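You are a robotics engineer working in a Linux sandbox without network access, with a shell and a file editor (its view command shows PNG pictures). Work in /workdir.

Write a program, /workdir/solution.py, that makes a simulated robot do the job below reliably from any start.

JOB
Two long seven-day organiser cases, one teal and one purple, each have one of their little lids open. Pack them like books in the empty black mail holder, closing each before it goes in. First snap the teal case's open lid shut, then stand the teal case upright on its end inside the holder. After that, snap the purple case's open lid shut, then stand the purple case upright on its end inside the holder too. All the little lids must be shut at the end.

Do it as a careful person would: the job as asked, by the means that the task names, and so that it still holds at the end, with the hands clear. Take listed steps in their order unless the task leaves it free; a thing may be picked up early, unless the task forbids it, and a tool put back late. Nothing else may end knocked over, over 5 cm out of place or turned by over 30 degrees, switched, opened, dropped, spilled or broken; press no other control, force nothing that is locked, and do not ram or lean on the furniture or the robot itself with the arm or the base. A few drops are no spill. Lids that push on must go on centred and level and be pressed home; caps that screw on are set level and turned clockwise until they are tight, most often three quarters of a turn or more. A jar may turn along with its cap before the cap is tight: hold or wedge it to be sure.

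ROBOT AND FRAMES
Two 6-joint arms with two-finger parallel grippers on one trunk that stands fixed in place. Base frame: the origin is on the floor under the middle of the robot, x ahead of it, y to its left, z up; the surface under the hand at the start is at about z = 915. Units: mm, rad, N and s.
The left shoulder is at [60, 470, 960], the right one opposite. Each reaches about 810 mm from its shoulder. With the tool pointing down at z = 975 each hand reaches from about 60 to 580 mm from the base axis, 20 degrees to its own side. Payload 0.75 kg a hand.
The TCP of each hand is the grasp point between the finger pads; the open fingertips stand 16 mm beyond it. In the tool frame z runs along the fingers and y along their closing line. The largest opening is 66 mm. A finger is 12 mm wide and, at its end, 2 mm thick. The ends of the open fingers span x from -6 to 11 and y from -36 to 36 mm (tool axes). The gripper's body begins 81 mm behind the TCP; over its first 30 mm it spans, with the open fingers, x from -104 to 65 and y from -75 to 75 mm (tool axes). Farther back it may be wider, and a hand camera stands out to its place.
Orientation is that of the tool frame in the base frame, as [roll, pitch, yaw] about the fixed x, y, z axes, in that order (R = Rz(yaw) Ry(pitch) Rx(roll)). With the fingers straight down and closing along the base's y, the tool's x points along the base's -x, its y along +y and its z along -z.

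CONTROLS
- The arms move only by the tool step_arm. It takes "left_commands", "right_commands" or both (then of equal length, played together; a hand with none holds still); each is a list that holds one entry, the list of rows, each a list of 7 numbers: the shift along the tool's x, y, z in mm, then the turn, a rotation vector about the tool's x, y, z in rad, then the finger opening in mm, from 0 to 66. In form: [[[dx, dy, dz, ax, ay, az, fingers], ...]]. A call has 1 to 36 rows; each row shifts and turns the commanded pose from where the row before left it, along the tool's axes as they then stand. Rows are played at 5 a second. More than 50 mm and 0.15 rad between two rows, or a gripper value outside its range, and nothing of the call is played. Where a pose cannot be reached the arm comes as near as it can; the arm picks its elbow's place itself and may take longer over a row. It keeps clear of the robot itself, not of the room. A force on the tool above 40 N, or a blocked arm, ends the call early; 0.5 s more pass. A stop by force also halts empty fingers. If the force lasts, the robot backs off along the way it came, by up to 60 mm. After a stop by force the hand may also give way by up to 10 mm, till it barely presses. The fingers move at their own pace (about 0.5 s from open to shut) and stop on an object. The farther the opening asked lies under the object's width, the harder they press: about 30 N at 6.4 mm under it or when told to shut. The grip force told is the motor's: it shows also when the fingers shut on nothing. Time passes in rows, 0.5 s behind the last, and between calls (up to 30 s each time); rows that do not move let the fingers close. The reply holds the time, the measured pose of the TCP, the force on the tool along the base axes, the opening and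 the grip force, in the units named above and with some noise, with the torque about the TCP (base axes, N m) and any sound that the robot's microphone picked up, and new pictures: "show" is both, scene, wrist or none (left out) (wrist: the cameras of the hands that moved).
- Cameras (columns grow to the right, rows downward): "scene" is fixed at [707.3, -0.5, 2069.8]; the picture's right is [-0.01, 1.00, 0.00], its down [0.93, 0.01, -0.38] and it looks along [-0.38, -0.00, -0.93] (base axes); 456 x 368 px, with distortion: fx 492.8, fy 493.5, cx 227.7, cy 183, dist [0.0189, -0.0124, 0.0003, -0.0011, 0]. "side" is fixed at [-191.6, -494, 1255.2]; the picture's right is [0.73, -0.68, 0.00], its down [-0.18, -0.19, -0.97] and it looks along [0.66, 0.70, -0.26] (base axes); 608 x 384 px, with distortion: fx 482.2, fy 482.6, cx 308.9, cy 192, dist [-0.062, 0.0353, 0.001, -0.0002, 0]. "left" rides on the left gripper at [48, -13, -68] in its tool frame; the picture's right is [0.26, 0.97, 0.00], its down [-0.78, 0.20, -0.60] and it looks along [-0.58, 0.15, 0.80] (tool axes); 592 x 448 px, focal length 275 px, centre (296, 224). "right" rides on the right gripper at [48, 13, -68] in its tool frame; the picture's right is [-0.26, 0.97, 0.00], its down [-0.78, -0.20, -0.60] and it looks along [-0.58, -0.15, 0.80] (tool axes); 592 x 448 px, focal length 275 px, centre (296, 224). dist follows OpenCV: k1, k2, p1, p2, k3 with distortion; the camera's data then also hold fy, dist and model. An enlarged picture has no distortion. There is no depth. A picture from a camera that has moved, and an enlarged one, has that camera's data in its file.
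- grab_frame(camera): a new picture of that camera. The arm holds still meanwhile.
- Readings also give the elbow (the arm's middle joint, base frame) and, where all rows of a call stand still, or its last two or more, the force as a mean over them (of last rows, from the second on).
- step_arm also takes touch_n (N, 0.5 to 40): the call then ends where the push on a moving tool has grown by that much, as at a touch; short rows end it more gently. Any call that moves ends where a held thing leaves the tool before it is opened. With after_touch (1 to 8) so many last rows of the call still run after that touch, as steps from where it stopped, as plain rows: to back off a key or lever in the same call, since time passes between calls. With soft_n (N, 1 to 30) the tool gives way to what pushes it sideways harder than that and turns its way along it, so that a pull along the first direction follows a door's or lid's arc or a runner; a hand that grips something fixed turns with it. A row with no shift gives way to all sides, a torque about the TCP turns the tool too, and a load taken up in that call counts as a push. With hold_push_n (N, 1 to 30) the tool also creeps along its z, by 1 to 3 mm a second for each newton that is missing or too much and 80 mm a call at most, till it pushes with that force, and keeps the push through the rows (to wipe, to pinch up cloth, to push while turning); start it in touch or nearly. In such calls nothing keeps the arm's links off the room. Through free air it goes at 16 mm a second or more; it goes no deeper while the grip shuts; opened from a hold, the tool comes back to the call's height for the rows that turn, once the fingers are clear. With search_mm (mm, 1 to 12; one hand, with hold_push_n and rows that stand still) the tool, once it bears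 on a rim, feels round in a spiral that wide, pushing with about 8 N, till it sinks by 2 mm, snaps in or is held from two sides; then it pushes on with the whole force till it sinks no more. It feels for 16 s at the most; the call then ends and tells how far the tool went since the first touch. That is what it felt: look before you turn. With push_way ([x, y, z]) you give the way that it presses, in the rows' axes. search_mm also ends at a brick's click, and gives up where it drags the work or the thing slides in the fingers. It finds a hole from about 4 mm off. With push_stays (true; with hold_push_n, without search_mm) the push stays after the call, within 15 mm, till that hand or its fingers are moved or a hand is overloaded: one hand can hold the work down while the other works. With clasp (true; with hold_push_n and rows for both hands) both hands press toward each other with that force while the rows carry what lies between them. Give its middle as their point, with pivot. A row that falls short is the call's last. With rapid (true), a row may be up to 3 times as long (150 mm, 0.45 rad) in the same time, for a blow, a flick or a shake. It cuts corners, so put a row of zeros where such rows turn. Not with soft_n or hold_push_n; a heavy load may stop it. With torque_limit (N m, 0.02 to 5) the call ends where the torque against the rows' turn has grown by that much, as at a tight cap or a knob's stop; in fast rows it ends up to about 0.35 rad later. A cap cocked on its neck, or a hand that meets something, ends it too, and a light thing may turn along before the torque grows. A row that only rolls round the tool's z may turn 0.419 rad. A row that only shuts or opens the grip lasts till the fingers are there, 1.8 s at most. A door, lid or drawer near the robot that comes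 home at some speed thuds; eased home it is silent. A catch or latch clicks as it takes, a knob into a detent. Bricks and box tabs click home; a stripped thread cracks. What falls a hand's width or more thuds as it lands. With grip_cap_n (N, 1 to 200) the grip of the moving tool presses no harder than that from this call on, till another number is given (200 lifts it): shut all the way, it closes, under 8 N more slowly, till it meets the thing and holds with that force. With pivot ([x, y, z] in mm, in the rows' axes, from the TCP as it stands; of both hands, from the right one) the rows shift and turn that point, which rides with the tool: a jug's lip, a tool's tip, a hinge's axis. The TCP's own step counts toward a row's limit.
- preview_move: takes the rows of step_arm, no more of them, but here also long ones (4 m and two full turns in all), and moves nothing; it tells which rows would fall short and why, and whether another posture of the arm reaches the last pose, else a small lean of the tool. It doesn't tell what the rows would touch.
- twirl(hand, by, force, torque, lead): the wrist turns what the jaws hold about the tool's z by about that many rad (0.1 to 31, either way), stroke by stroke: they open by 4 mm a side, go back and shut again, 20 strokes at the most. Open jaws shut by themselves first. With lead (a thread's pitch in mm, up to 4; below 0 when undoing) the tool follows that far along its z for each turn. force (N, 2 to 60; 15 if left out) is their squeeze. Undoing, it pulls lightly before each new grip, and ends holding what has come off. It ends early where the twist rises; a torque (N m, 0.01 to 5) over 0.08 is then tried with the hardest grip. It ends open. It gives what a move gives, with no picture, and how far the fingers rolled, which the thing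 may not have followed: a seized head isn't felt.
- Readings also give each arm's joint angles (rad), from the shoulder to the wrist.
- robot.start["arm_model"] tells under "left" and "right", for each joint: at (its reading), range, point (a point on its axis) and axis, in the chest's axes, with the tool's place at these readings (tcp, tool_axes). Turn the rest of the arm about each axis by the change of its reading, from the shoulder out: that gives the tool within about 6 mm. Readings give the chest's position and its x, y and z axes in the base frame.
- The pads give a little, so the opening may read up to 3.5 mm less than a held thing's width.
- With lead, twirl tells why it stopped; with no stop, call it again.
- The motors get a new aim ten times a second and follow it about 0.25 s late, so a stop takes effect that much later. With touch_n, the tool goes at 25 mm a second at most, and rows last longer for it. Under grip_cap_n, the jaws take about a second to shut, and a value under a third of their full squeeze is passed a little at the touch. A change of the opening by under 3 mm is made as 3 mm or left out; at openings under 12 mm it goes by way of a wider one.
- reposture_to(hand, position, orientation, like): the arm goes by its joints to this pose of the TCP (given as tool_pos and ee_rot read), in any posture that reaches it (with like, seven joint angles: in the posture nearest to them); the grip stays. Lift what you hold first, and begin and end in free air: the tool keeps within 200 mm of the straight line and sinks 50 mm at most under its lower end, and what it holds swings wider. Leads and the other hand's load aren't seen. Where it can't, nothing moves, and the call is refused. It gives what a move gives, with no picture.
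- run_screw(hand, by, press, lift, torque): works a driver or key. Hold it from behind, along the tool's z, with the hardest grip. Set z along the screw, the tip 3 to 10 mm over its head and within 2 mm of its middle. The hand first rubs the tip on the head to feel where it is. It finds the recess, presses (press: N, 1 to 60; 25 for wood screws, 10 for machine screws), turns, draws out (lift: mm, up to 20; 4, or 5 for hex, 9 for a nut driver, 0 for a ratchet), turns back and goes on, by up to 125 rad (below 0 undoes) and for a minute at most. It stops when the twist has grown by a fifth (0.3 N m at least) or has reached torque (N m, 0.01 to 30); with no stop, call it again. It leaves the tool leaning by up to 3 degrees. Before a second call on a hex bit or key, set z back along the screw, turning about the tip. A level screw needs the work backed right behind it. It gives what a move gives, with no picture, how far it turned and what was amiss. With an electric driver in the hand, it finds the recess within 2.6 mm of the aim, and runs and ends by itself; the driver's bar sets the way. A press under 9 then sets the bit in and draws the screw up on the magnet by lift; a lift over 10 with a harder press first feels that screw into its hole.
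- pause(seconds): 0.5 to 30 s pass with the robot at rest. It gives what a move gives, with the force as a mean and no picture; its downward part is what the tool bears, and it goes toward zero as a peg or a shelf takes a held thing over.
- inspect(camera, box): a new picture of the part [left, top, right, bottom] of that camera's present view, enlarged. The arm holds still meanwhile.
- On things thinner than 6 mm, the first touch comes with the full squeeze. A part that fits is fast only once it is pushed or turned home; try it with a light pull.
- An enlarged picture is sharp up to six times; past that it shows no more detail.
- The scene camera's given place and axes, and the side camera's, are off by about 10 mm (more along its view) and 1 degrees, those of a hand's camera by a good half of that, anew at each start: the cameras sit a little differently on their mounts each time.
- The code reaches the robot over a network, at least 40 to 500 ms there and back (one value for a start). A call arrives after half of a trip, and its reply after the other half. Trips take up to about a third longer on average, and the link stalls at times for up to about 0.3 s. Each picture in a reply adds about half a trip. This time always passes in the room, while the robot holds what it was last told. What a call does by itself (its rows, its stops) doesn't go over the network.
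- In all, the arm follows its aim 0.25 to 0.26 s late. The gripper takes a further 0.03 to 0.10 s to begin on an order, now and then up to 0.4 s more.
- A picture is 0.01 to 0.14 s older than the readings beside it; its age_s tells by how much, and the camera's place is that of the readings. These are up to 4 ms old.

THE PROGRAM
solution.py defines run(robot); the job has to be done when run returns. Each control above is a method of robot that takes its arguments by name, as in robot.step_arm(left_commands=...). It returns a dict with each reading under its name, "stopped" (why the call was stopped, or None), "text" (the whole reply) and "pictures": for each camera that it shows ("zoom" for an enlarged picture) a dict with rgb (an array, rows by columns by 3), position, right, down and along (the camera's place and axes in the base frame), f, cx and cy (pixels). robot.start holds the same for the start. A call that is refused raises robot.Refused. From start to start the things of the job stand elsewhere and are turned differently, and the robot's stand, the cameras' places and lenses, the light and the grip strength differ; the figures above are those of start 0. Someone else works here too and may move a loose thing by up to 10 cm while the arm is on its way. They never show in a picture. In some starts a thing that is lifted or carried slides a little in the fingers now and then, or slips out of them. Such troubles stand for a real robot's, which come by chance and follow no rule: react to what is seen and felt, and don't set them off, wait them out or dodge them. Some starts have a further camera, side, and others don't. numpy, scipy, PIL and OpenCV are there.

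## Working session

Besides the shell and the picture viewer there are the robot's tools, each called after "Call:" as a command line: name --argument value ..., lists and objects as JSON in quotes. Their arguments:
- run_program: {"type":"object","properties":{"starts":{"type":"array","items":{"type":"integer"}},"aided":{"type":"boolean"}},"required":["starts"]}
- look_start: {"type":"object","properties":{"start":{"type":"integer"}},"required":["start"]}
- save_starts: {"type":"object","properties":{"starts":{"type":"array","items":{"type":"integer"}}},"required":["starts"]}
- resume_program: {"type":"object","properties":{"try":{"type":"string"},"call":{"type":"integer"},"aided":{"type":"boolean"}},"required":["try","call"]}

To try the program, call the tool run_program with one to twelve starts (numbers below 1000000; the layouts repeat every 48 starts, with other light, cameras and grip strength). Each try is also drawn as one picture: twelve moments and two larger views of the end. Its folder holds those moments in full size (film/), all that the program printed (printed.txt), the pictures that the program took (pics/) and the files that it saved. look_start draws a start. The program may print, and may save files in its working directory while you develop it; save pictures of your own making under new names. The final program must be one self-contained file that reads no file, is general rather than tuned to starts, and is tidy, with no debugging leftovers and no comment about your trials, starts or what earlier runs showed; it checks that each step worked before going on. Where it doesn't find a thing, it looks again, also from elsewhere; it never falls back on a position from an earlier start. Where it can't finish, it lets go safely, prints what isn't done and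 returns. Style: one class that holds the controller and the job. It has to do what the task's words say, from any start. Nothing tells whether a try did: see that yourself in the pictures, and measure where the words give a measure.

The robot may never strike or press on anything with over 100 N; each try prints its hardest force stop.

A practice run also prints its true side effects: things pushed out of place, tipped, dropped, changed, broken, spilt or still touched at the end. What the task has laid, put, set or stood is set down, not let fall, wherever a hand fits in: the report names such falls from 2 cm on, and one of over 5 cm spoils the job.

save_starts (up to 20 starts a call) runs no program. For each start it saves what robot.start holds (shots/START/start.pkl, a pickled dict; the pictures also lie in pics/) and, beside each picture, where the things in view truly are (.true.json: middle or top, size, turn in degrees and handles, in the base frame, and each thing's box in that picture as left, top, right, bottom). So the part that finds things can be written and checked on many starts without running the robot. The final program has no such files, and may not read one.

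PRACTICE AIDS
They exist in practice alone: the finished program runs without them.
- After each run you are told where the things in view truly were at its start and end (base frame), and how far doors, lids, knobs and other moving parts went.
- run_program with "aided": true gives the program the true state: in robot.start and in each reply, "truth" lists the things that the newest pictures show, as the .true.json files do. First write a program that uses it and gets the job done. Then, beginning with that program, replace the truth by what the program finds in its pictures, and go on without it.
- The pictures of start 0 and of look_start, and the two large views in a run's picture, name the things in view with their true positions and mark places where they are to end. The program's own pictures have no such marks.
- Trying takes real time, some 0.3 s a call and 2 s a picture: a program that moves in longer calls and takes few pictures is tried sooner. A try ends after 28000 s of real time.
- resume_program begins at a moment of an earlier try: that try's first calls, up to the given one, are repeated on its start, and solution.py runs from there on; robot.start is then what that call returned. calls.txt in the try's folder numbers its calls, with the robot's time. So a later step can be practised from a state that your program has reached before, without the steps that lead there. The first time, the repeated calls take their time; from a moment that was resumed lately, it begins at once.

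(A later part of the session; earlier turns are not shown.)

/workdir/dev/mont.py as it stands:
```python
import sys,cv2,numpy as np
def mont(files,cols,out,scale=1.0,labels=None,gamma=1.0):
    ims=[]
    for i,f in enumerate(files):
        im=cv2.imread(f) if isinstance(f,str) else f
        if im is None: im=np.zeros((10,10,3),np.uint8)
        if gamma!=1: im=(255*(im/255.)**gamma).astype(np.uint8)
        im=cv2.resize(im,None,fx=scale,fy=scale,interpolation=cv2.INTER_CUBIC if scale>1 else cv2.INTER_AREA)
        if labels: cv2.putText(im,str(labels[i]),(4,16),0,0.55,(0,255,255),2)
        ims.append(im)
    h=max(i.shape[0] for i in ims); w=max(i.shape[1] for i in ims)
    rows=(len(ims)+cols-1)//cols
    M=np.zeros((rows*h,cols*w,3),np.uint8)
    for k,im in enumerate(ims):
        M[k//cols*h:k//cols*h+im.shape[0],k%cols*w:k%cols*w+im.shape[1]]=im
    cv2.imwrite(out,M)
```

View /workdir/dev/m1.png

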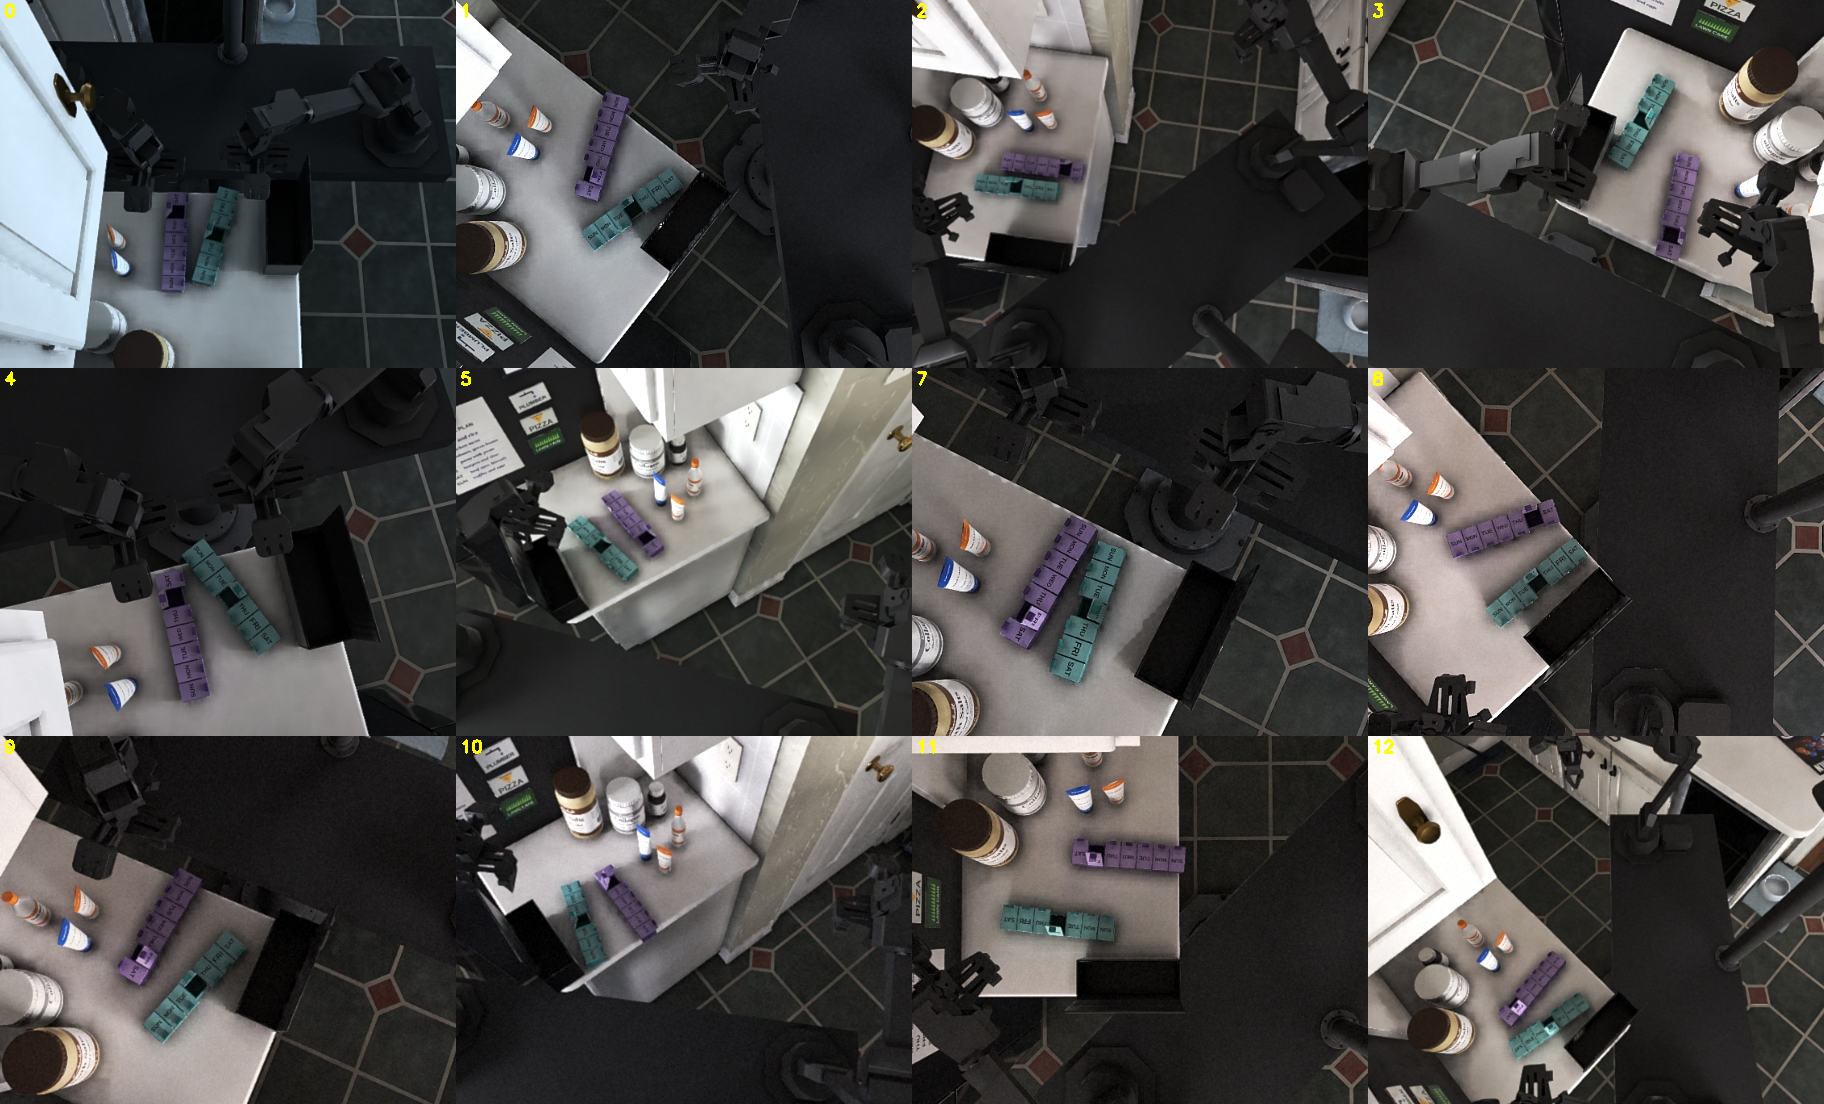

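View /workdir/dev/m2.png

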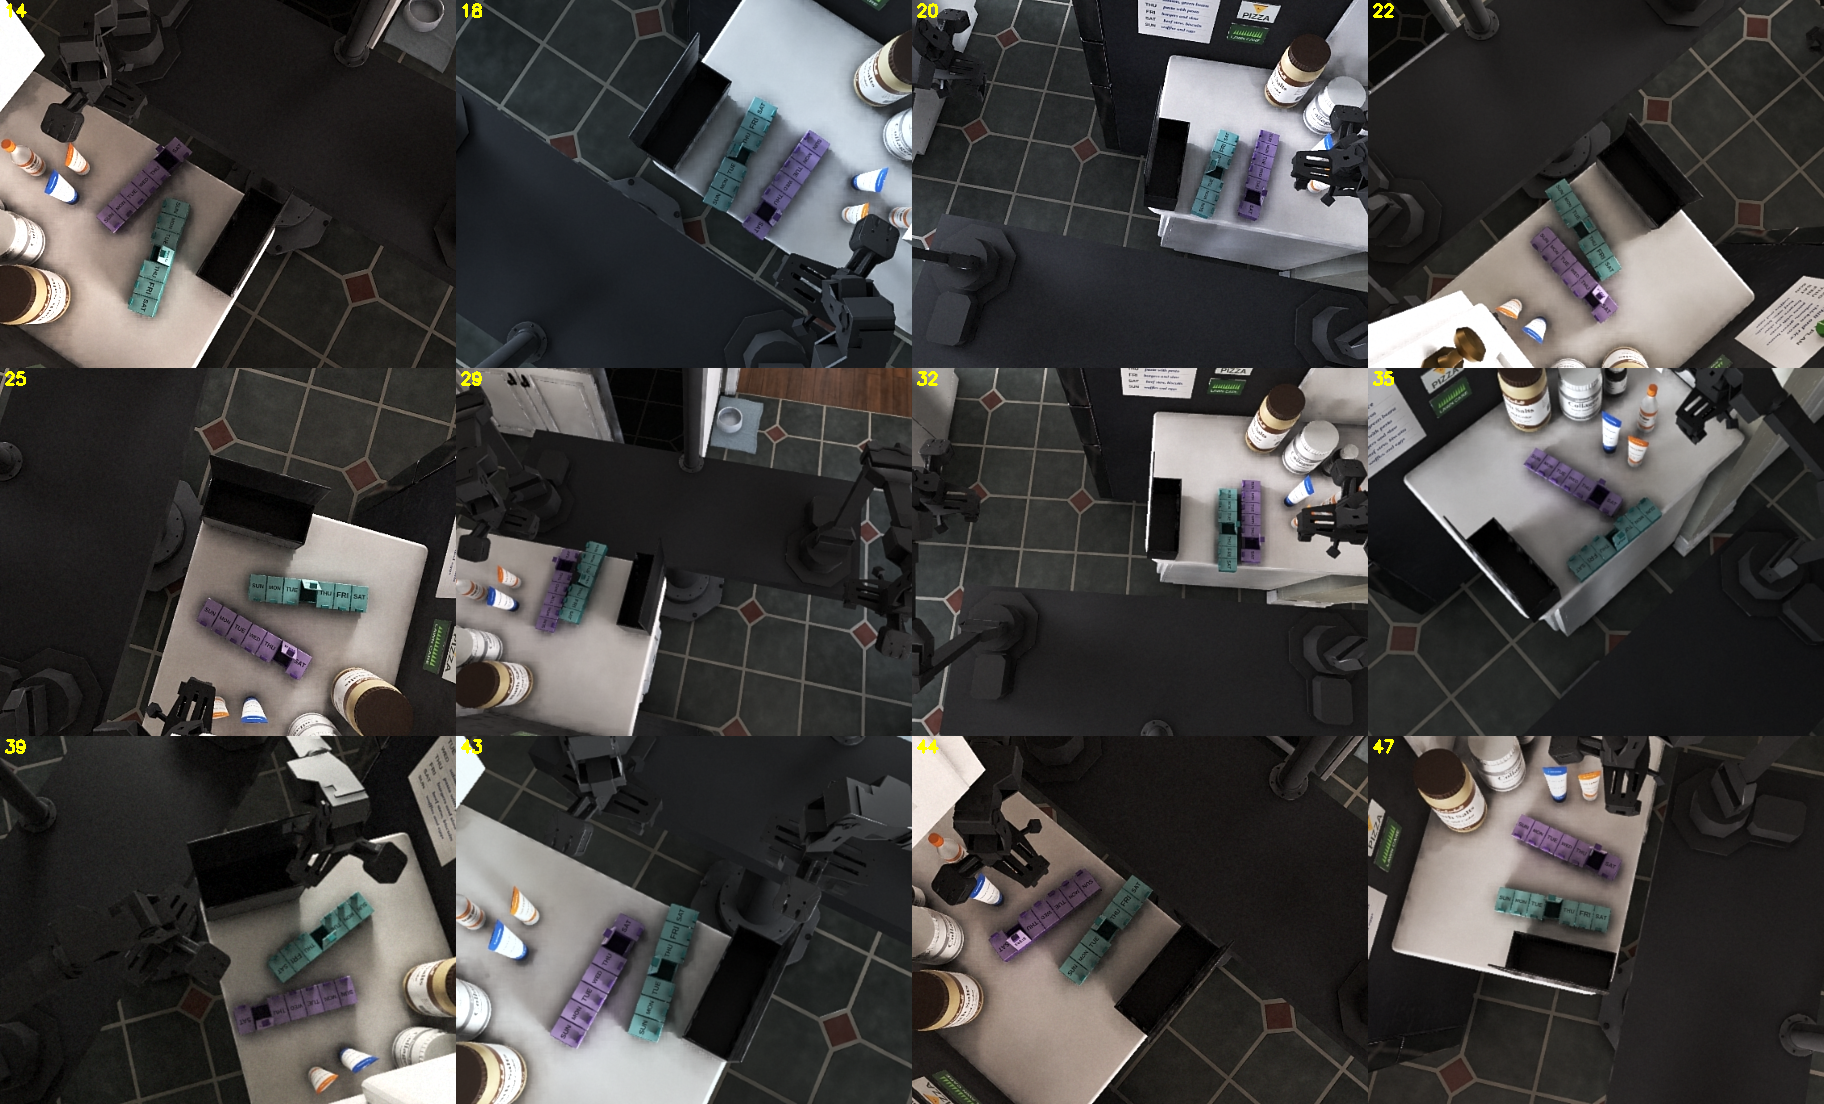

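View /workdir/dev/m3.png

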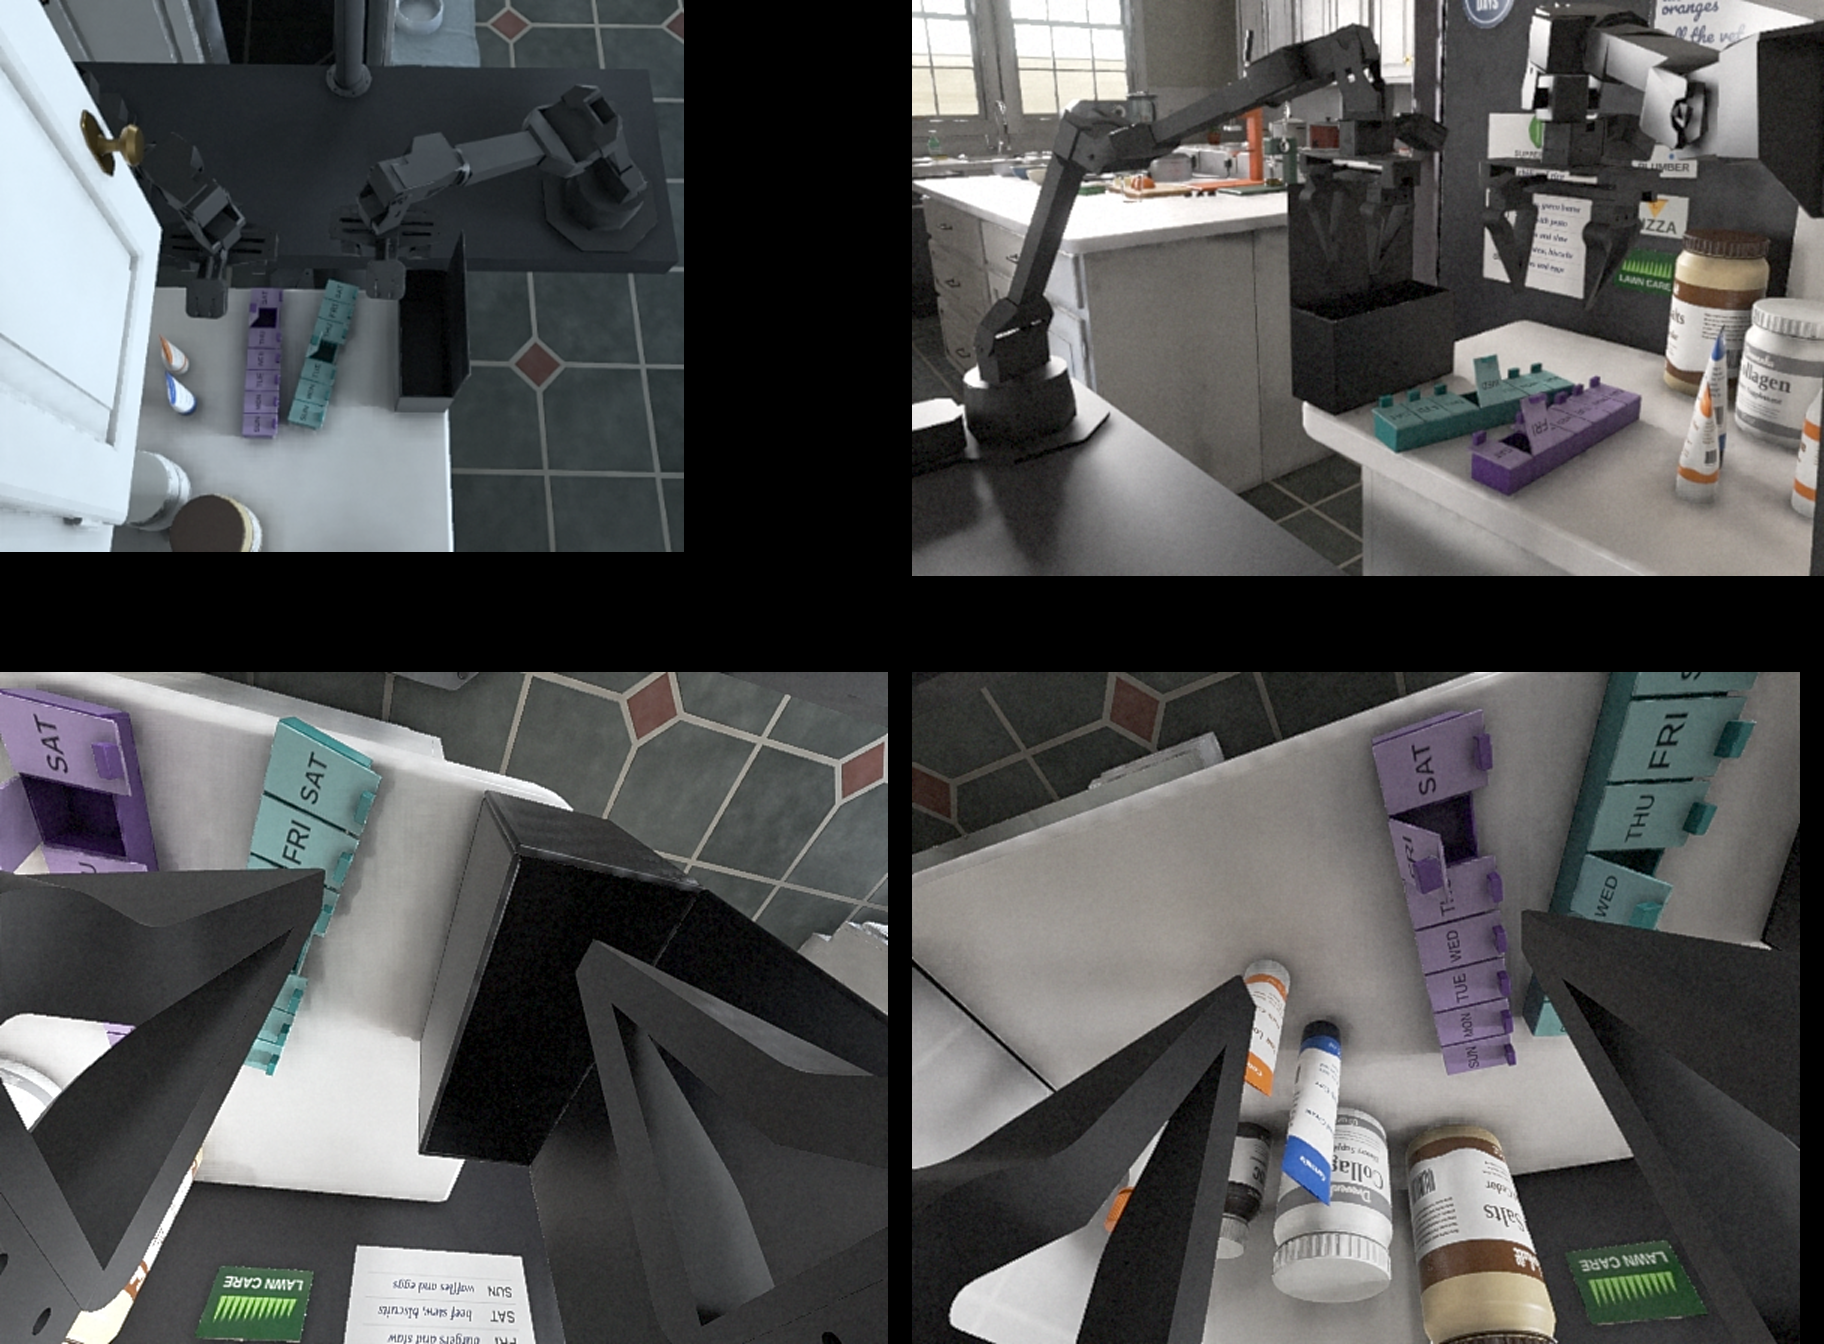

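```bash
cd /workdir; cat > dev/truth.py <<'E'
import json,glob,pickle,os
import numpy as np
def starts():
    return [s for s in sorted(int(x) for x in os.listdir('/workdir/shots')) if os.path.exists(f'/workdir/shots/{s}/start.pkl')]
def load(s):
    d=pickle.load(open(f'/workdir/shots/{s}/start.pkl','rb'))
    T={}
    for f in glob.glob(f'/workdir/shots/{s}/pics/*.true.json'):
        for t in json.load(open(f))['things']:
            T[(t['name'],tuple(t.get('centre',t.get('top'))))]=t
    return d,list(T.values())
E
cat > dev/summ2.py <<'E'
from truth import *
names=set()
for s in starts():
    d,T=load(s)
    names|={t['name'] for t in T}
    H=[t for t in T if t['name']=='mail holder']
    h=H[0]; c=np.array(h.get('centre',h.get('top')))[:2]; a=np.radians(h['yaw'])
    R=np.array([[np.cos(a),np.sin(a)],[-np.sin(a),np.cos(a)]])
    out=[]
    for t in T:
        if t['name'] in('pill organiser','sun lotion tube','hand cream tube'):
            p=R@(np.array(t['centre'][:2])-c)
            out.append(f"{t['name'][:4]} {p[0]:.0f},{p[1]:.0f} y{(t['yaw']-h['yaw']+180)%360-180:.0f}")
    print(s,'H',c,h['yaw'],len(H),'|'.join(sorted(out)),'L',np.round(d['left_tool_pos']),np.round(d['left_ee_rot'],1),'R',np.round(d['right_tool_pos']),np.round(d['right_ee_rot'],1), d['chest position'])
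print(names)
E
cd dev; python3 summ2.py
```

```text
0 H [375. 120.] 0.0 2 hand 95,-365 y-165|pill 10,-154 y166|pill 25,-250 y-180|sun  30,-385 y-155 L [ 284.   57. 1105.] [ 3.1 -0.   3.1] R [ 313. -164. 1107.] [-3.1 -0.   3.1] [0.0, -0.2, 959.9]
1 H [392. 138.] 45.0 2 pill -15,-245 y22|pill 52,-112 y164 L [ 294.  743. 1100.] [-3.1 -0.  -3.1] R [ 271. -103. 1128.] [-3.1 -0.  -3.1] [-0.0, -0.3, 960.0]
2 H [251. 279.] 45.0 2 pill 25,-250 y-180|pill 88,-179 y-179 L [ 394.  352. 1106.] [ 3.1 -0.   3.1] R [ 301. -470. 1158.] [ 3.1 -0.   3.1] [-0.1, -0.0, 959.9]
3 H [375.  15.] 2.0 2 hand 82,-363 y-167|pill -7,-240 y-172|pill 145,-94 y173|sun  17,-381 y-157 L [ 289.   28. 1100.] [ 3.1 -0.   3.1] R [ 330. -299. 1107.] [-3.1 -0.   3.1] [0.1, -0.1, 960.2]
4 H [425. 170.] 0.0 2 pill -23,-139 y24|pill 25,-250 y-180|sun  30,-385 y-155 L [ 270.  105. 1106.] [ 3.1 -0.   3.1] R [ 275.  -91. 1105.] [-3.1 -0.  -3.1] [-0.0, -0.1, 960.0]
5 H [286. 244.] 45.0 2 pill 42,-149 y-163|pill 69,-257 y-171 L [ 334.  251. 1107.] [ 3.1 -0.   3.1] R [ 300. -470. 1158.] [-3.1 -0.  -3.1] [-0.1, -0.1, 960.0]
7 H [475. 120.] 0.0 2 hand 95,-365 y-165|pill 26,-238 y-1|pill 39,-154 y8|sun  30,-385 y-155 L [ 277.   86. 1130.] [ 3.1 -0.   3.1] R [ 300. -188. 1106.] [-3.1 -0.  -3.1] [-0.0, 0.0, 960.0]
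8 H [216. 244.] 45.0 2 pill -9,-241 y157|pill 16,-109 y177 L [ 398.  405. 1107.] [ 3.1 -0.   3.1] R [ 301. -470. 1158.] [ 3.1 -0.   3.1] [0.1, 0.2, 960.0]
9 H [375.  70.] 0.0 1 hand 95,-365 y-165|pill 3,-236 y-5|pill 80,-132 y163|sun  30,-385 y-155 L [ 397.  470. 1130.] [ 3.1 -0.  -3.1] R [ 282. -215. 1134.] [-3.1 -0.  -3.1] [0.2, -0.0, 960.0]
10 H [251. 209.] 45.0 2 pill 1,-229 y-1|pill 21,-107 y-14 L [ 315.  277. 1154.] [ 3.1 -0.  -3.1] R [ 300. -470. 1159.] [-3.1 -0.  -3.1] [-0.0, -0.1, 959.9]
11 H [216. 244.] 45.0 2 pill 151,-109 y-6|pill 3,-250 y-5 L [ 400.  436. 1106.] [ 3.1 -0.  -3.1] R [ 300. -470. 1159.] [-3.1 -0.  -3.1] [-0.1, -0.1, 960.2]
12 H [216. 244.] 45.0 2 pill 52,-228 y7|pill 88,-114 y-10 L [ 345.  399. 1107.] [ 3.1 -0.  -3.1] R [ 300. -470. 1158.] [-3.1 -0.   3.1] [-0.0, 0.0, 959.9]
13 H [375. 120.] 0.0 2 hand 95,-365 y-165|pill 25,-140 y-180|pill 88,-242 y162|sun  30,-385 y-155 L [ 276.   89. 1105.] [ 3.1 -0.   3.1] R [ 307. -177. 1106.] [-3.1 -0.  -3.1] [-0.0, 0.1, 960.1]
14 H [375.  20.] 0.0 1 hand 95,-365 y-165|pill -9,-244 y169|pill 100,-128 y15|sun  30,-385 y-155 L [ 300.  470. 1143.] [-3.1 -0.   3.1] R [ 309. -282. 1147.] [-3.1 -0.  -3.1] [0.2, 0.0, 959.9]
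15 H [325.  70.] 0.0 2 pill -5,-242 y164|pill 33,-118 y-3|sun  30,-385 y-155 L [ 288.   30. 1104.] [ 3.1 -0.   3.1] R [ 294. -198. 1106.] [-3.1 -0.   3.1] [0.1, 0.2, 960.0]
16 H [216. 315.] 45.0 2 pill -2,-138 y159|pill 25,-250 y-180 L [ 312.  359. 1138.] [ 3.1 -0.   3.1] R [ 301. -470. 1158.] [-3.1 -0.   3.1] [-0.0, -0.1, 960.0]
17 H [286. 315.] 45.0 2 pill -10,-130 y-21|pill -3,-256 y6 L [ 328.  308. 1107.] [ 3.1 -0.   3.1] R [ 301. -470. 1158.] [-3.1 -0.   3.1] [0.2, 0.0, 960.0]
18 H [375. -30.] 0.0 1 hand 95,-365 y-165|pill 6,-126 y7|pill 6,-243 y178|sun  30,-385 y-155 L [ 301.  470. 1158.] [ 3.1 -0.   3.1] R [ 241. -342. 1210.] [-3.1  0.  -3.1] [-0.2, 0.0, 959.9]
19 H [216. 244.] 45.0 2 pill 10,-236 y-19|pill 52,-112 y6 L [ 319.  370. 1154.] [ 3.1 -0.  -3.1] R [ 301. -470. 1158.] [-3.1 -0.  -3.1] [0.1, -0.1, 959.9]
20 H [375.  20.] 0.0 1 hand 95,-365 y-165|pill 17,-124 y-11|pill 34,-240 y171|sun  30,-385 y-155 L [ 397.  471. 1136.] [ 3.1 -0.   3.1] R [ 315. -275. 1141.] [-3.1 -0.   3.1] [0.1, -0.1, 960.0]
21 H [375.  20.] 0.0 2 pill -1,-218 y179|pill 89,-135 y-6|sun  30,-385 y-155 L [ 287.   42. 1104.] [ 3.1 -0.   3.1] R [ 280. -217. 1146.] [-3.1 -0.  -3.1] [-0.1, -0.0, 960.1]
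22 H [375.  20.] 0.0 1 hand 95,-365 y-165|pill -2,-154 y-7|pill 60,-233 y2|sun  30,-385 y-155 L [ 397.  470. 1101.] [-3.1 -0.   3.1] R [ 401. -411. 1106.] [-3.1 -0.  -3.1] [-0.2, -0.2, 960.0]
23 H [286. 244.] 45.0 2 pill -11,-209 y-169|pill 62,-102 y-12 L [ 372.  294. 1106.] [ 3.1 -0.   3.1] R [ 301. -470. 1158.] [ 3.1 -0.   3.1] [-0.1, 0.2, 960.0]
24 H [322. 138.] 45.0 2 pill -6,-237 y172|pill 165,-127 y161|sun  30,-385 y-155 L [ 286.  751. 1108.] [-3.1 -0.  -3.1] R [ 285.  -54. 1104.] [-3.1 -0.   3.1] [0.0, 0.1, 960.0]
25 H [375.  20.] 0.0 1 hand 95,-365 y-165|pill 143,-116 y10|pill 64,-233 y-14|sun  30,-385 y-155 L [ 397.  469. 1102.] [ 3.1 -0.  -3.1] R [ 356. -351. 1107.] [-3.1 -0.   3.1] [0.0, -0.0, 959.9]
26 H [286. 315.] 45.0 2 pill -16,-250 y14|pill 25,-141 y-180 L [ 297.  293. 1132.] [ 3.1 -0.  -3.1] R [ 300. -471. 1158.] [-3.1 -0.   3.1] [0.1, -0.1, 959.8]
27 H [375.  20.] 0.0 2 hand 95,-365 y-165|pill 136,-97 y172|pill 93,-232 y-148|sun  30,-385 y-155 L [ 284.   58. 1108.] [ 3.1 -0.  -3.1] R [ 306. -285. 1168.] [-3.1 -0.   3.1] [-0.0, -0.2, 959.9]
28 H [216. 244.] 45.0 2 pill 25,-250 y-180|pill 74,-151 y178 L [ 310.  282. 1107.] [ 3.1 -0.  -3.1] R [ 289.  -28. 1101.] [-3.1 -0.  -3.1] [-0.0, 0.1, 960.0]Traceback (most recent call last):
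  File "/workdir/dev/summ2.py", line 7, in <module>
    h=H[0]; c=np.array(h.get('centre',h.get('top')))[:2]; a=np.radians(h['yaw'])
      ~^^^
IndexError: list index out of range
```

```bash
cd /workdir; python3 -c "
import sys; sys.path.insert(0,'dev')
from mont import *
S=[1,2,3,4,5,7,8,9,18,20,29,35]
mont([f'shots/{s}/pics/000_side.png' for s in S],3,'dev/m1.png',1,S,gamma=0.8)
"
```

```text
(no output)
```

View /workdir/dev/m1.png

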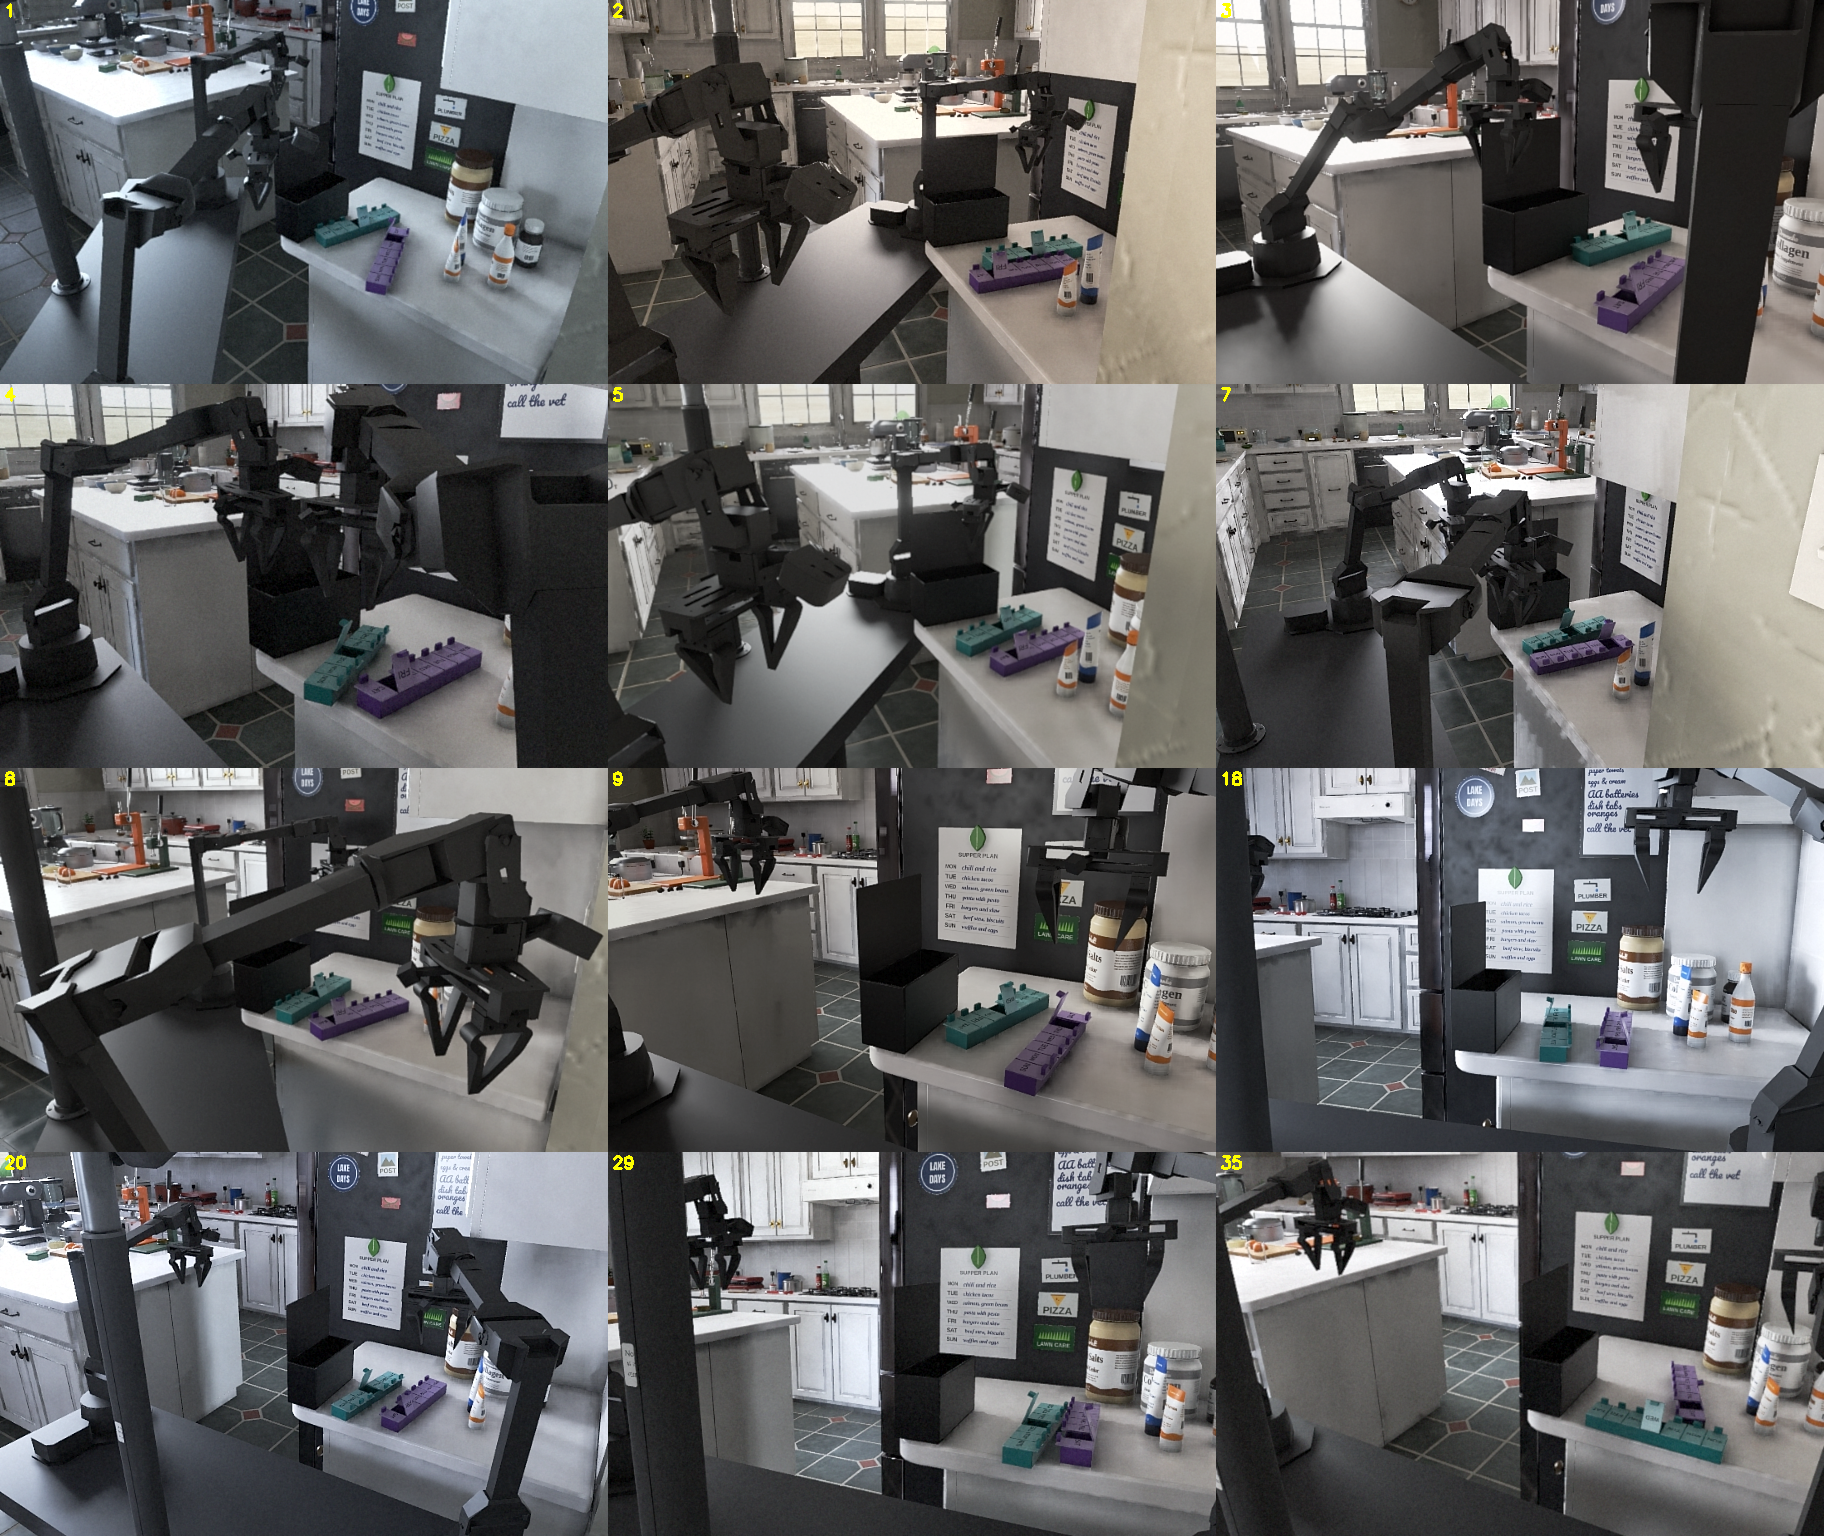

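```bash
cd /workdir; cat > solution.py <<'E'
import pickle, numpy as np
def run(robot):
    print(robot.start.keys())
    print(robot.start.get('truth'))
    out=[]
    for cam,box in [('side',[240,110,380,290]),('side',[300,220,460,340]),('scene',[150,140,330,310]),('right',[290,0,592,230]),('left',[0,0,300,230])]:
        r=robot.inspect(camera=cam,box=box)
        print(r.keys(), r['text'])
        p=r['pictures']['zoom']
        print({k:(v if k!='rgb' else v.shape) for k,v in p.items()})
        out.append(r)
    r=robot.preview_move(left_commands=[[[0,0,-100,0,0,0,66]]])
    print(r)
    r=robot.preview_move(left_commands=[[[0,0,-300,0,0,0,66]]])
    print(r)
    r=robot.step_arm(left_commands=[[[0,0,-20,0,0,0,66]]*5],right_commands=[[[0,0,-20,0,0,0,0]]*5],show='both')
    print(r['text'])
    print(r.keys())
    r=robot.pause(seconds=1)
    print(r['text'])
    r=robot.inspect(camera='side',box=[240,0,520,200])
    pickle.dump(out,open('probe0.pkl','wb'))
E
```

```text
(no output)
```

Call:
run_program --starts '[0]' --aided true

```text
start 0: the program ran to its end; ended at 6 s after 10 calls; force stops 0; side effects: none; picture: runs/004_start0/film.png
truly, at the start (base frame, mm): wednesday lid middle [382.0, -46.0, 971.0], turned to 70.0 degrees (shut 0.0, open 110.0); pill organiser middle [385.0, -34.0, 928.0], turned 166.0 degrees; mail holder top [375.0, 120.0, 919.0], turned 0.0 degrees; spare friday lid middle [332.0, -143.0, 971.0], turned to 70.0 degrees (shut 0.0, open 110.0); pill organiser middle [400.0, -130.0, 928.0], turned -180.0 degrees; mail holder middle [375.0, 120.0, 1040.0], turned 0.0 degrees; spare saturday lid middle [298.0, -122.0, 943.0], turned to -0.0 degrees (shut 0.0, open 110.0); saturday lid middle [288.0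, -2.0, 943.0], turned to -0.0 degrees (shut 0.0, open 110.0); spare thursday lid middle [366.0, -122.0, 943.0], turned to -0.0 degrees (shut 0.0, open 110.0); friday lid middle [321.0, -10.0, 943.0], turned to -0.0 degrees (shut 0.0, open 110.0); thursday lid middle [354.0, -18.0, 943.0], turned to -0.0 degrees (shut 0.0, open 110.0); spare wednesday lid middle [400.0, -122.0, 943.0], turned to -0.0 degrees (shut 0.0, open 110.0); sun lotion tube middle [405.0, -265.0, 965.0], turned -155.0 degrees; spare tuesday lid middle [434.0, -122.0, 943.0], turned to -0.0 degrees (shut 0.0, open 110.0); hand cream tube middle [470.0, -245.0, 982.0], turned -165.0 degrees; tuesday lid middle [420.0, -34.0, 943.0], turned to -0.0 degrees (shut 0.0, open 110.0)
truly, at the end (base frame, mm): wednesday lid middle [382.0, -46.0, 971.0], turned to 70.0 degrees (shut 0.0, open 110.0); pill organiser middle [385.0, -34.0, 928.0], turned 166.0 degrees; mail holder top [375.0, 120.0, 919.0], turned 0.0 degrees; spare friday lid middle [332.0, -143.0, 971.0], turned to 70.0 degrees (shut 0.0, open 110.0); pill organiser middle [400.0, -130.0, 928.0], turned -180.0 degrees; mail holder middle [375.0, 120.0, 1040.0], turned 0.0 degrees; saturday lid middle [288.0, -2.0, 943.0], turned to -0.0 degrees (shut 0.0, open 110.0); spare saturday lid middle [298.0, -122.0, 943.0], turned to -0.0 degrees (shut 0.0, open 110.0); friday lid middle [321.0, -10.0, 943.0], turned to -0.0 degrees (shut 0.0, open 110.0); spare thursday lid middle [366.0, -122.0, 943.0], turned to -0.0 degrees (shut 0.0, open 110.0); thursday lid middle [354.0, -18.0, 943.0], turned to -0.0 degrees (shut 0.0, open 110.0); spare wednesday lid middle [400.0, -122.0, 943.0], turned to -0.0 degrees (shut 0.0, open 110.0); sun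 lotion tube middle [405.0, -265.0, 965.0], turned -155.0 degrees; spare tuesday lid middle [434.0, -122.0, 943.0], turned to -0.0 degrees (shut 0.0, open 110.0); hand cream tube middle [470.0, -245.0, 982.0], turned -165.0 degrees; tuesday lid middle [420.0, -34.0, 943.0], turned to -0.0 degrees (shut 0.0, open 110.0)
truly, parts that move: wednesday lid turns from 0 (shut) to 110 (open) degrees: 70 at the start, 70 to 70 on the way, 70 at the end; spare friday lid turns from 0 (shut) to 110 (open) degrees: 70 at the start, 70 to 70 on the way, 70 at the end; spare saturday lid turns from 0 (shut) to 110 (open) degrees: -0 at the start, -0 to -0 on the way, -0 at the end; saturday lid turns from 0 (shut) to 110 (open) degrees: -0 at the start, -0 to -0 on the way, -0 at the end; spare thursday lid turns from 0 (shut) to 110 (open) degrees: -0 at the start, -0 to -0 on the way, -0 at the end; friday lid turns from 0 (shut) to 110 (open) degrees: -0 at the start, -0 to -0 on the way, -0 at the end; thursday lid turns from 0 (shut) to 110 (open) degrees: -0 at the start, -0 to -0 on the way, -0 at the end; spare wednesday lid turns from 0 (shut) to 110 (open) degrees: -0 at the start, -0 to -0 on the way, -0 at the end
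top_z': [915.0, 1050.0]}, {'name': 'tuesday lid', 'centre': [420.0, -34.0, 943.0], 'handles': [[424.0, -16.0, 949.0]], 'moves': 'turns', 'axis': [0.97, -0.24, 0.0], 'pivot': [413.0, -64.0, 942.0], 'now': -0.0, 'shut_open': [0.0, 110.0]}], 'pictures': {}}
clock: 3.6
left_tool_pos: [283.0, 59.2, 1143.4]
left_ee_rot: [3.141, -0.002, 3.138]
left_ft_force: [-8.2, 14.7, -10.3]
left_moment: [-0.23, -0.18, 0.03]
left_width: 65.9
left_grip_force: 0.0
left_joint angles: [1.072, 0.625, 0.0, 0.325, 0.003, 2.194, 1.07]
left_elbow: [167.0, 272.9, 1169.1]
left hand out of reach, approached as far as the arm can: row 2 (row 2: joint 5 at its end (1 is at the shoulder); short by 5.0 mm and 0.0 rad)
right_tool_pos: [313.3, -164.8, 1147.4]
right_ee_rot: [-3.14, -0.002, -3.14]
right_ft_force: [-11.9, -14.3, -13.3]
right_moment: [0.27, -0.17, 0.01]
right_width: 0.0
right_grip_force: 22.2
right_joint angles: [0.878, 0.192, 0.0, 1.025, 0.002, 1.927, 0.876]
right_elbow: [133.9, -381.0, 1243.1]
left joints allow a turn about the tool's z of: [4.014, -1.92]
right joints allow a turn about the tool's z of: [2.094, -3.84]
chest position: [0.0, -0.2, 959.9]
chest axes: [[1.0, 0.0, 0.0], [0.0, 1.0, 0.0], [0.0, 0.0, 1.0]]
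dict_keys(['stopped', 'text', 'clock', 'left_tool_pos', 'left_ee_rot', 'left_ft_force', 'left_moment', 'left_width', 'left_grip_force', 'left_joint angles', 'left_elbow', 'left hand out of reach, approached as far as the arm can', 'right_tool_pos', 'right_ee_rot', 'right_ft_force', 'right_moment', 'right_width', 'right_grip_force', 'right_joint angles', 'right_elbow', "left joints allow a turn about the tool's z of", "right joints allow a turn about the tool's z of", 'chest position', 'chest axes', 'truth', 'pictures'])
clock: 5.7
left_tool_pos: [283.4, 59.2, 1143.9]
left_ee_rot: [3.141, -0.002, 3.14]
left_ft_force: [-8.2, 12.9, -8.5]
left_mean force: [-7.55, 13.11, -8.69]
left_moment: [-0.28, -0.19, 0.02]
left_width: 65.9
left_grip_force: 0.1
left_joint angles: [1.072, 0.63, 0.0, 0.312, 0.003, 2.199, 1.07]
left_elbow: [168.1, 271.9, 1167.0]
right_tool_pos: [313.1, -164.4, 1148.4]
right_ee_rot: [-3.14, -0.002, -3.14]
right_ft_force: [-10.2, -13.5, -12.7]
right_mean force: [-11.49, -13.09, -13.58]
right_moment: [0.29, -0.19, 0.0]
right_width: 0.0
right_grip_force: 22.7
right_joint angles: [0.878, 0.195, 0.0, 1.018, 0.002, 1.932, 0.876]
right_elbow: [134.0, -380.0, 1243.1]
chest position: [0.0, -0.2, 959.9]
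chest axes: [[1.0, 0.0, 0.0], [0.0, 1.0, 0.0], [0.0, 0.0, 1.0]]
```

```bash
cd /workdir; ls runs/004_start0 runs/004_start0/pics runs/004_start0/film; cat runs/004_start0/calls.txt; cut -c1-400 runs/004_start0/printed.txt | head -30; python3 -c "
import sys,glob; sys.path.insert(0,'dev')
from mont import *
F=sorted(glob.glob('runs/004_start0/pics/*zoom*.png')); print(F)
mont(F,3,'dev/m1.png',1,gamma=0.6)
"
```

```text
runs/004_start0:
calls.txt
film
film.png
pics
printed.txt
probe0.pkl
solution.py

runs/004_start0/film:
00_0s.png
01_0s.png
02_0s.png
03_4s.png
04_4s.png
05_4s.png
06_4s.png
07_4s.png
08_4s.png
09_6s.png
10_6s.png
11_6s.png

runs/004_start0/pics:
000_left.json
000_left.png
000_right.json
000_right.png
000_scene.json
000_scene.png
000_side.json
000_side.png
001_zoom.json
001_zoom.png
002_zoom.json
002_zoom.png
003_zoom.json
003_zoom.png
004_zoom.json
004_zoom.png
005_zoom.json
005_zoom.png
008_left.json
008_left.png
008_right.json
008_right.png
008_scene.json
008_scene.png
010_zoom.json
010_zoom.png
1 0.2 s inspect
2 0.6 s inspect
3 0.9 s inspect
4 1.3 s inspect
5 1.6 s inspect
6 2.0 s preview_move
7 2.4 s preview_move
8 3.6 s step_arm
9 5.7 s pause
10 5.9 s inspect
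dict_keys(['stopped', 'text', 'clock', 'left_tool_pos', 'left_ee_rot', 'left_ft_force', 'left_moment', 'left_width', 'left_grip_force', 'left_joint angles', 'left_elbow', 'right_tool_pos', 'right_ee_rot', 'right_ft_force', 'right_moment', 'right_width', 'right_grip_force', 'right_joint angles', 'right_elbow', 'chest position', 'chest axes', 'truth', 'pictures', 'arm_model'])
[{'name': 'wednesday lid', 'centre': [382.0, -46.0, 971.0], 'handles': [[382.0, -45.0, 991.0]], 'moves': 'turns', 'axis': [0.97, -0.24, 0.0], 'pivot': [380.0, -55.0, 942.0], 'now': 70.0, 'shut_open': [0.0, 110.0]}, {'name': 'pill organiser', 'centre': [385.0, -34.0, 928.0], 'size': [238.0, 44.0, 26.0], 'yaw': 166.0, 'tilt': 0, 'foot_top_z': [915.0, 941.0]}, {'name': 'mail holder', 'top': [375.0, 1
dict_keys(['stopped', 'text', '2.13 times; it has an f, cx and cy of its own', 'truth', 'pictures']) 2.13 times; it has an f, cx and cy of its own
{'position': array([-191.6, -494. , 1255.2]), 'right': array([ 0.729 , -0.6845,  0.    ]), 'down': array([-0.1759, -0.1874, -0.9664]), 'along': array([ 0.6615,  0.7045, -0.257 ]), 'f': 1026.4, 'cx': 301.5, 'cy': 174.9, 'age_s': 0.051, 'rgb': (384, 608, 3)}
dict_keys(['stopped', 'text', '3.17 times; it has an f, cx and cy of its own', 'truth', 'pictures']) 3.17 times; it has an f, cx and cy of its own
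{'position': array([-191.6, -494. , 1255.2]), 'right': array([ 0.729 , -0.6845,  0.    ]), 'down': array([-0.1759, -0.1874, -0.9664]), 'along': array([ 0.6615,  0.7045, -0.257 ]), 'f': 1526.6, 'cx': 76.3, 'cy': -88.7, 'age_s': 0.032, 'rgb': (384, 608, 3)}
dict_keys(['stopped', 'text', '2.20 times; it has an f, cx and cy of its own', 'truth', 'pictures']) 2.20 times; it has an f, cx and cy of its own
{'position': array([ 7.0730e+02, -5.0000e-01,  2.0698e+03]), 'right': array([-0.006,  1.   ,  0.   ]), 'down': array([ 0.9258,  0.0056, -0.3781]), 'along': array([-0.3781, -0.0023, -0.9258]), 'f': 1082.5, 'cx': 200.8, 'cy': 94.2, 'age_s': 0.037, 'rgb': (373, 456, 3)}
dict_keys(['stopped', 'text', '1.95 times; it has an f, cx and cy of its own', 'truth', 'pictures']) 1.95 times; it has an f, cx and cy of its own
{'position': array([ 265.1, -151.3, 1173.6]), 'right': array([ 0.2542,  0.9671, -0.007 ]), 'down': array([ 0.7808, -0.201 ,  0.5916]), 'along': array([ 0.5707, -0.1559, -0.8062]), 'f': 535.3, 'cx': 15.4, 'cy': 436.3, 'age_s': 0.031, 'rgb': (448, 592, 3)}
dict_keys(['stopped', 'text', '1.95 times; it has an f, cx and cy of its own', 'truth', 'pictures']) 1.95 times; it has an f, cx and cy of its own
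{'position': array([ 236.8,   44.5, 1172.2]), 'right': array([-0.254 ,  0.9671,  0.0144]), 'down': array([0.7817, 0.1965, 0.5918]), 'along': array([ 0.5696,  0.1616, -0.8059]), 'f': 535.3, 'cx': 576.6, 'cy': 436.3, 'age_s': 0.038, 'rgb': (448, 592, 3)}
{'stopped': None, 'text': 'left hand would fall short: row 1 (row 1: joint 5 at its end (1 is at the shoulder); short by 67.0 mm and 0.0 rad; no clear posture reaches the last pose from here)', 'left hand would fall short': 'row 1 (row 1: joint 5 at its end (1 is at the shoulder); short by 67.0 mm and 0.0 rad; no clear posture reaches the last pose from here)', 'truth': [{'name': 'wednesday lid', 
{'stopped': None, 'text': 'left hand would fall short: row 1 (row 1: joint 5 at its end (1 is at the shoulder); short by 267.0 mm and 0.0 rad; no clear posture reaches the last pose from here)', 'left hand would fall short': 'row 1 (row 1: joint 5 at its end (1 is at the shoulder); short by 267.0 mm and 0.0 rad; no clear posture reaches the last pose from here)', 'truth': [{'name': 'wednesday lid'
clock: 3.6
left_tool_pos: [283.0, 59.2, 1143.4]
left_ee_rot: [3.141, -0.002, 3.138]
left_ft_force: [-8.2, 14.7, -10.3]
left_moment: [-0.23, -0.18, 0.03]
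left_width: 65.9
left_grip_force: 0.0
left_joint angles: [1.072, 0.625, 0.0, 0.325, 0.003, 2.194, 1.07]
left_elbow: [167.0, 272.9, 1169.1]
left hand out of reach, approached as far as the arm can: row 2 (row 2: joint 5 at its end (1 is at the shoulder); short by 5.0 mm and 0.0 rad)
right_tool_pos: [313.3, -164.8, 1147.4]
right_ee_rot: [-3.14, -0.002, -3.14]
right_ft_force: [-11.9, -14.3, -13.3]
right_moment: [0.27, -0.17, 0.01]
right_width: 0.0
right_grip_force: 22.2
['runs/004_start0/pics/001_zoom.png', 'runs/004_start0/pics/002_zoom.png', 'runs/004_start0/pics/003_zoom.png', 'runs/004_start0/pics/004_zoom.png', 'runs/004_start0/pics/005_zoom.png', 'runs/004_start0/pics/010_zoom.png']
```

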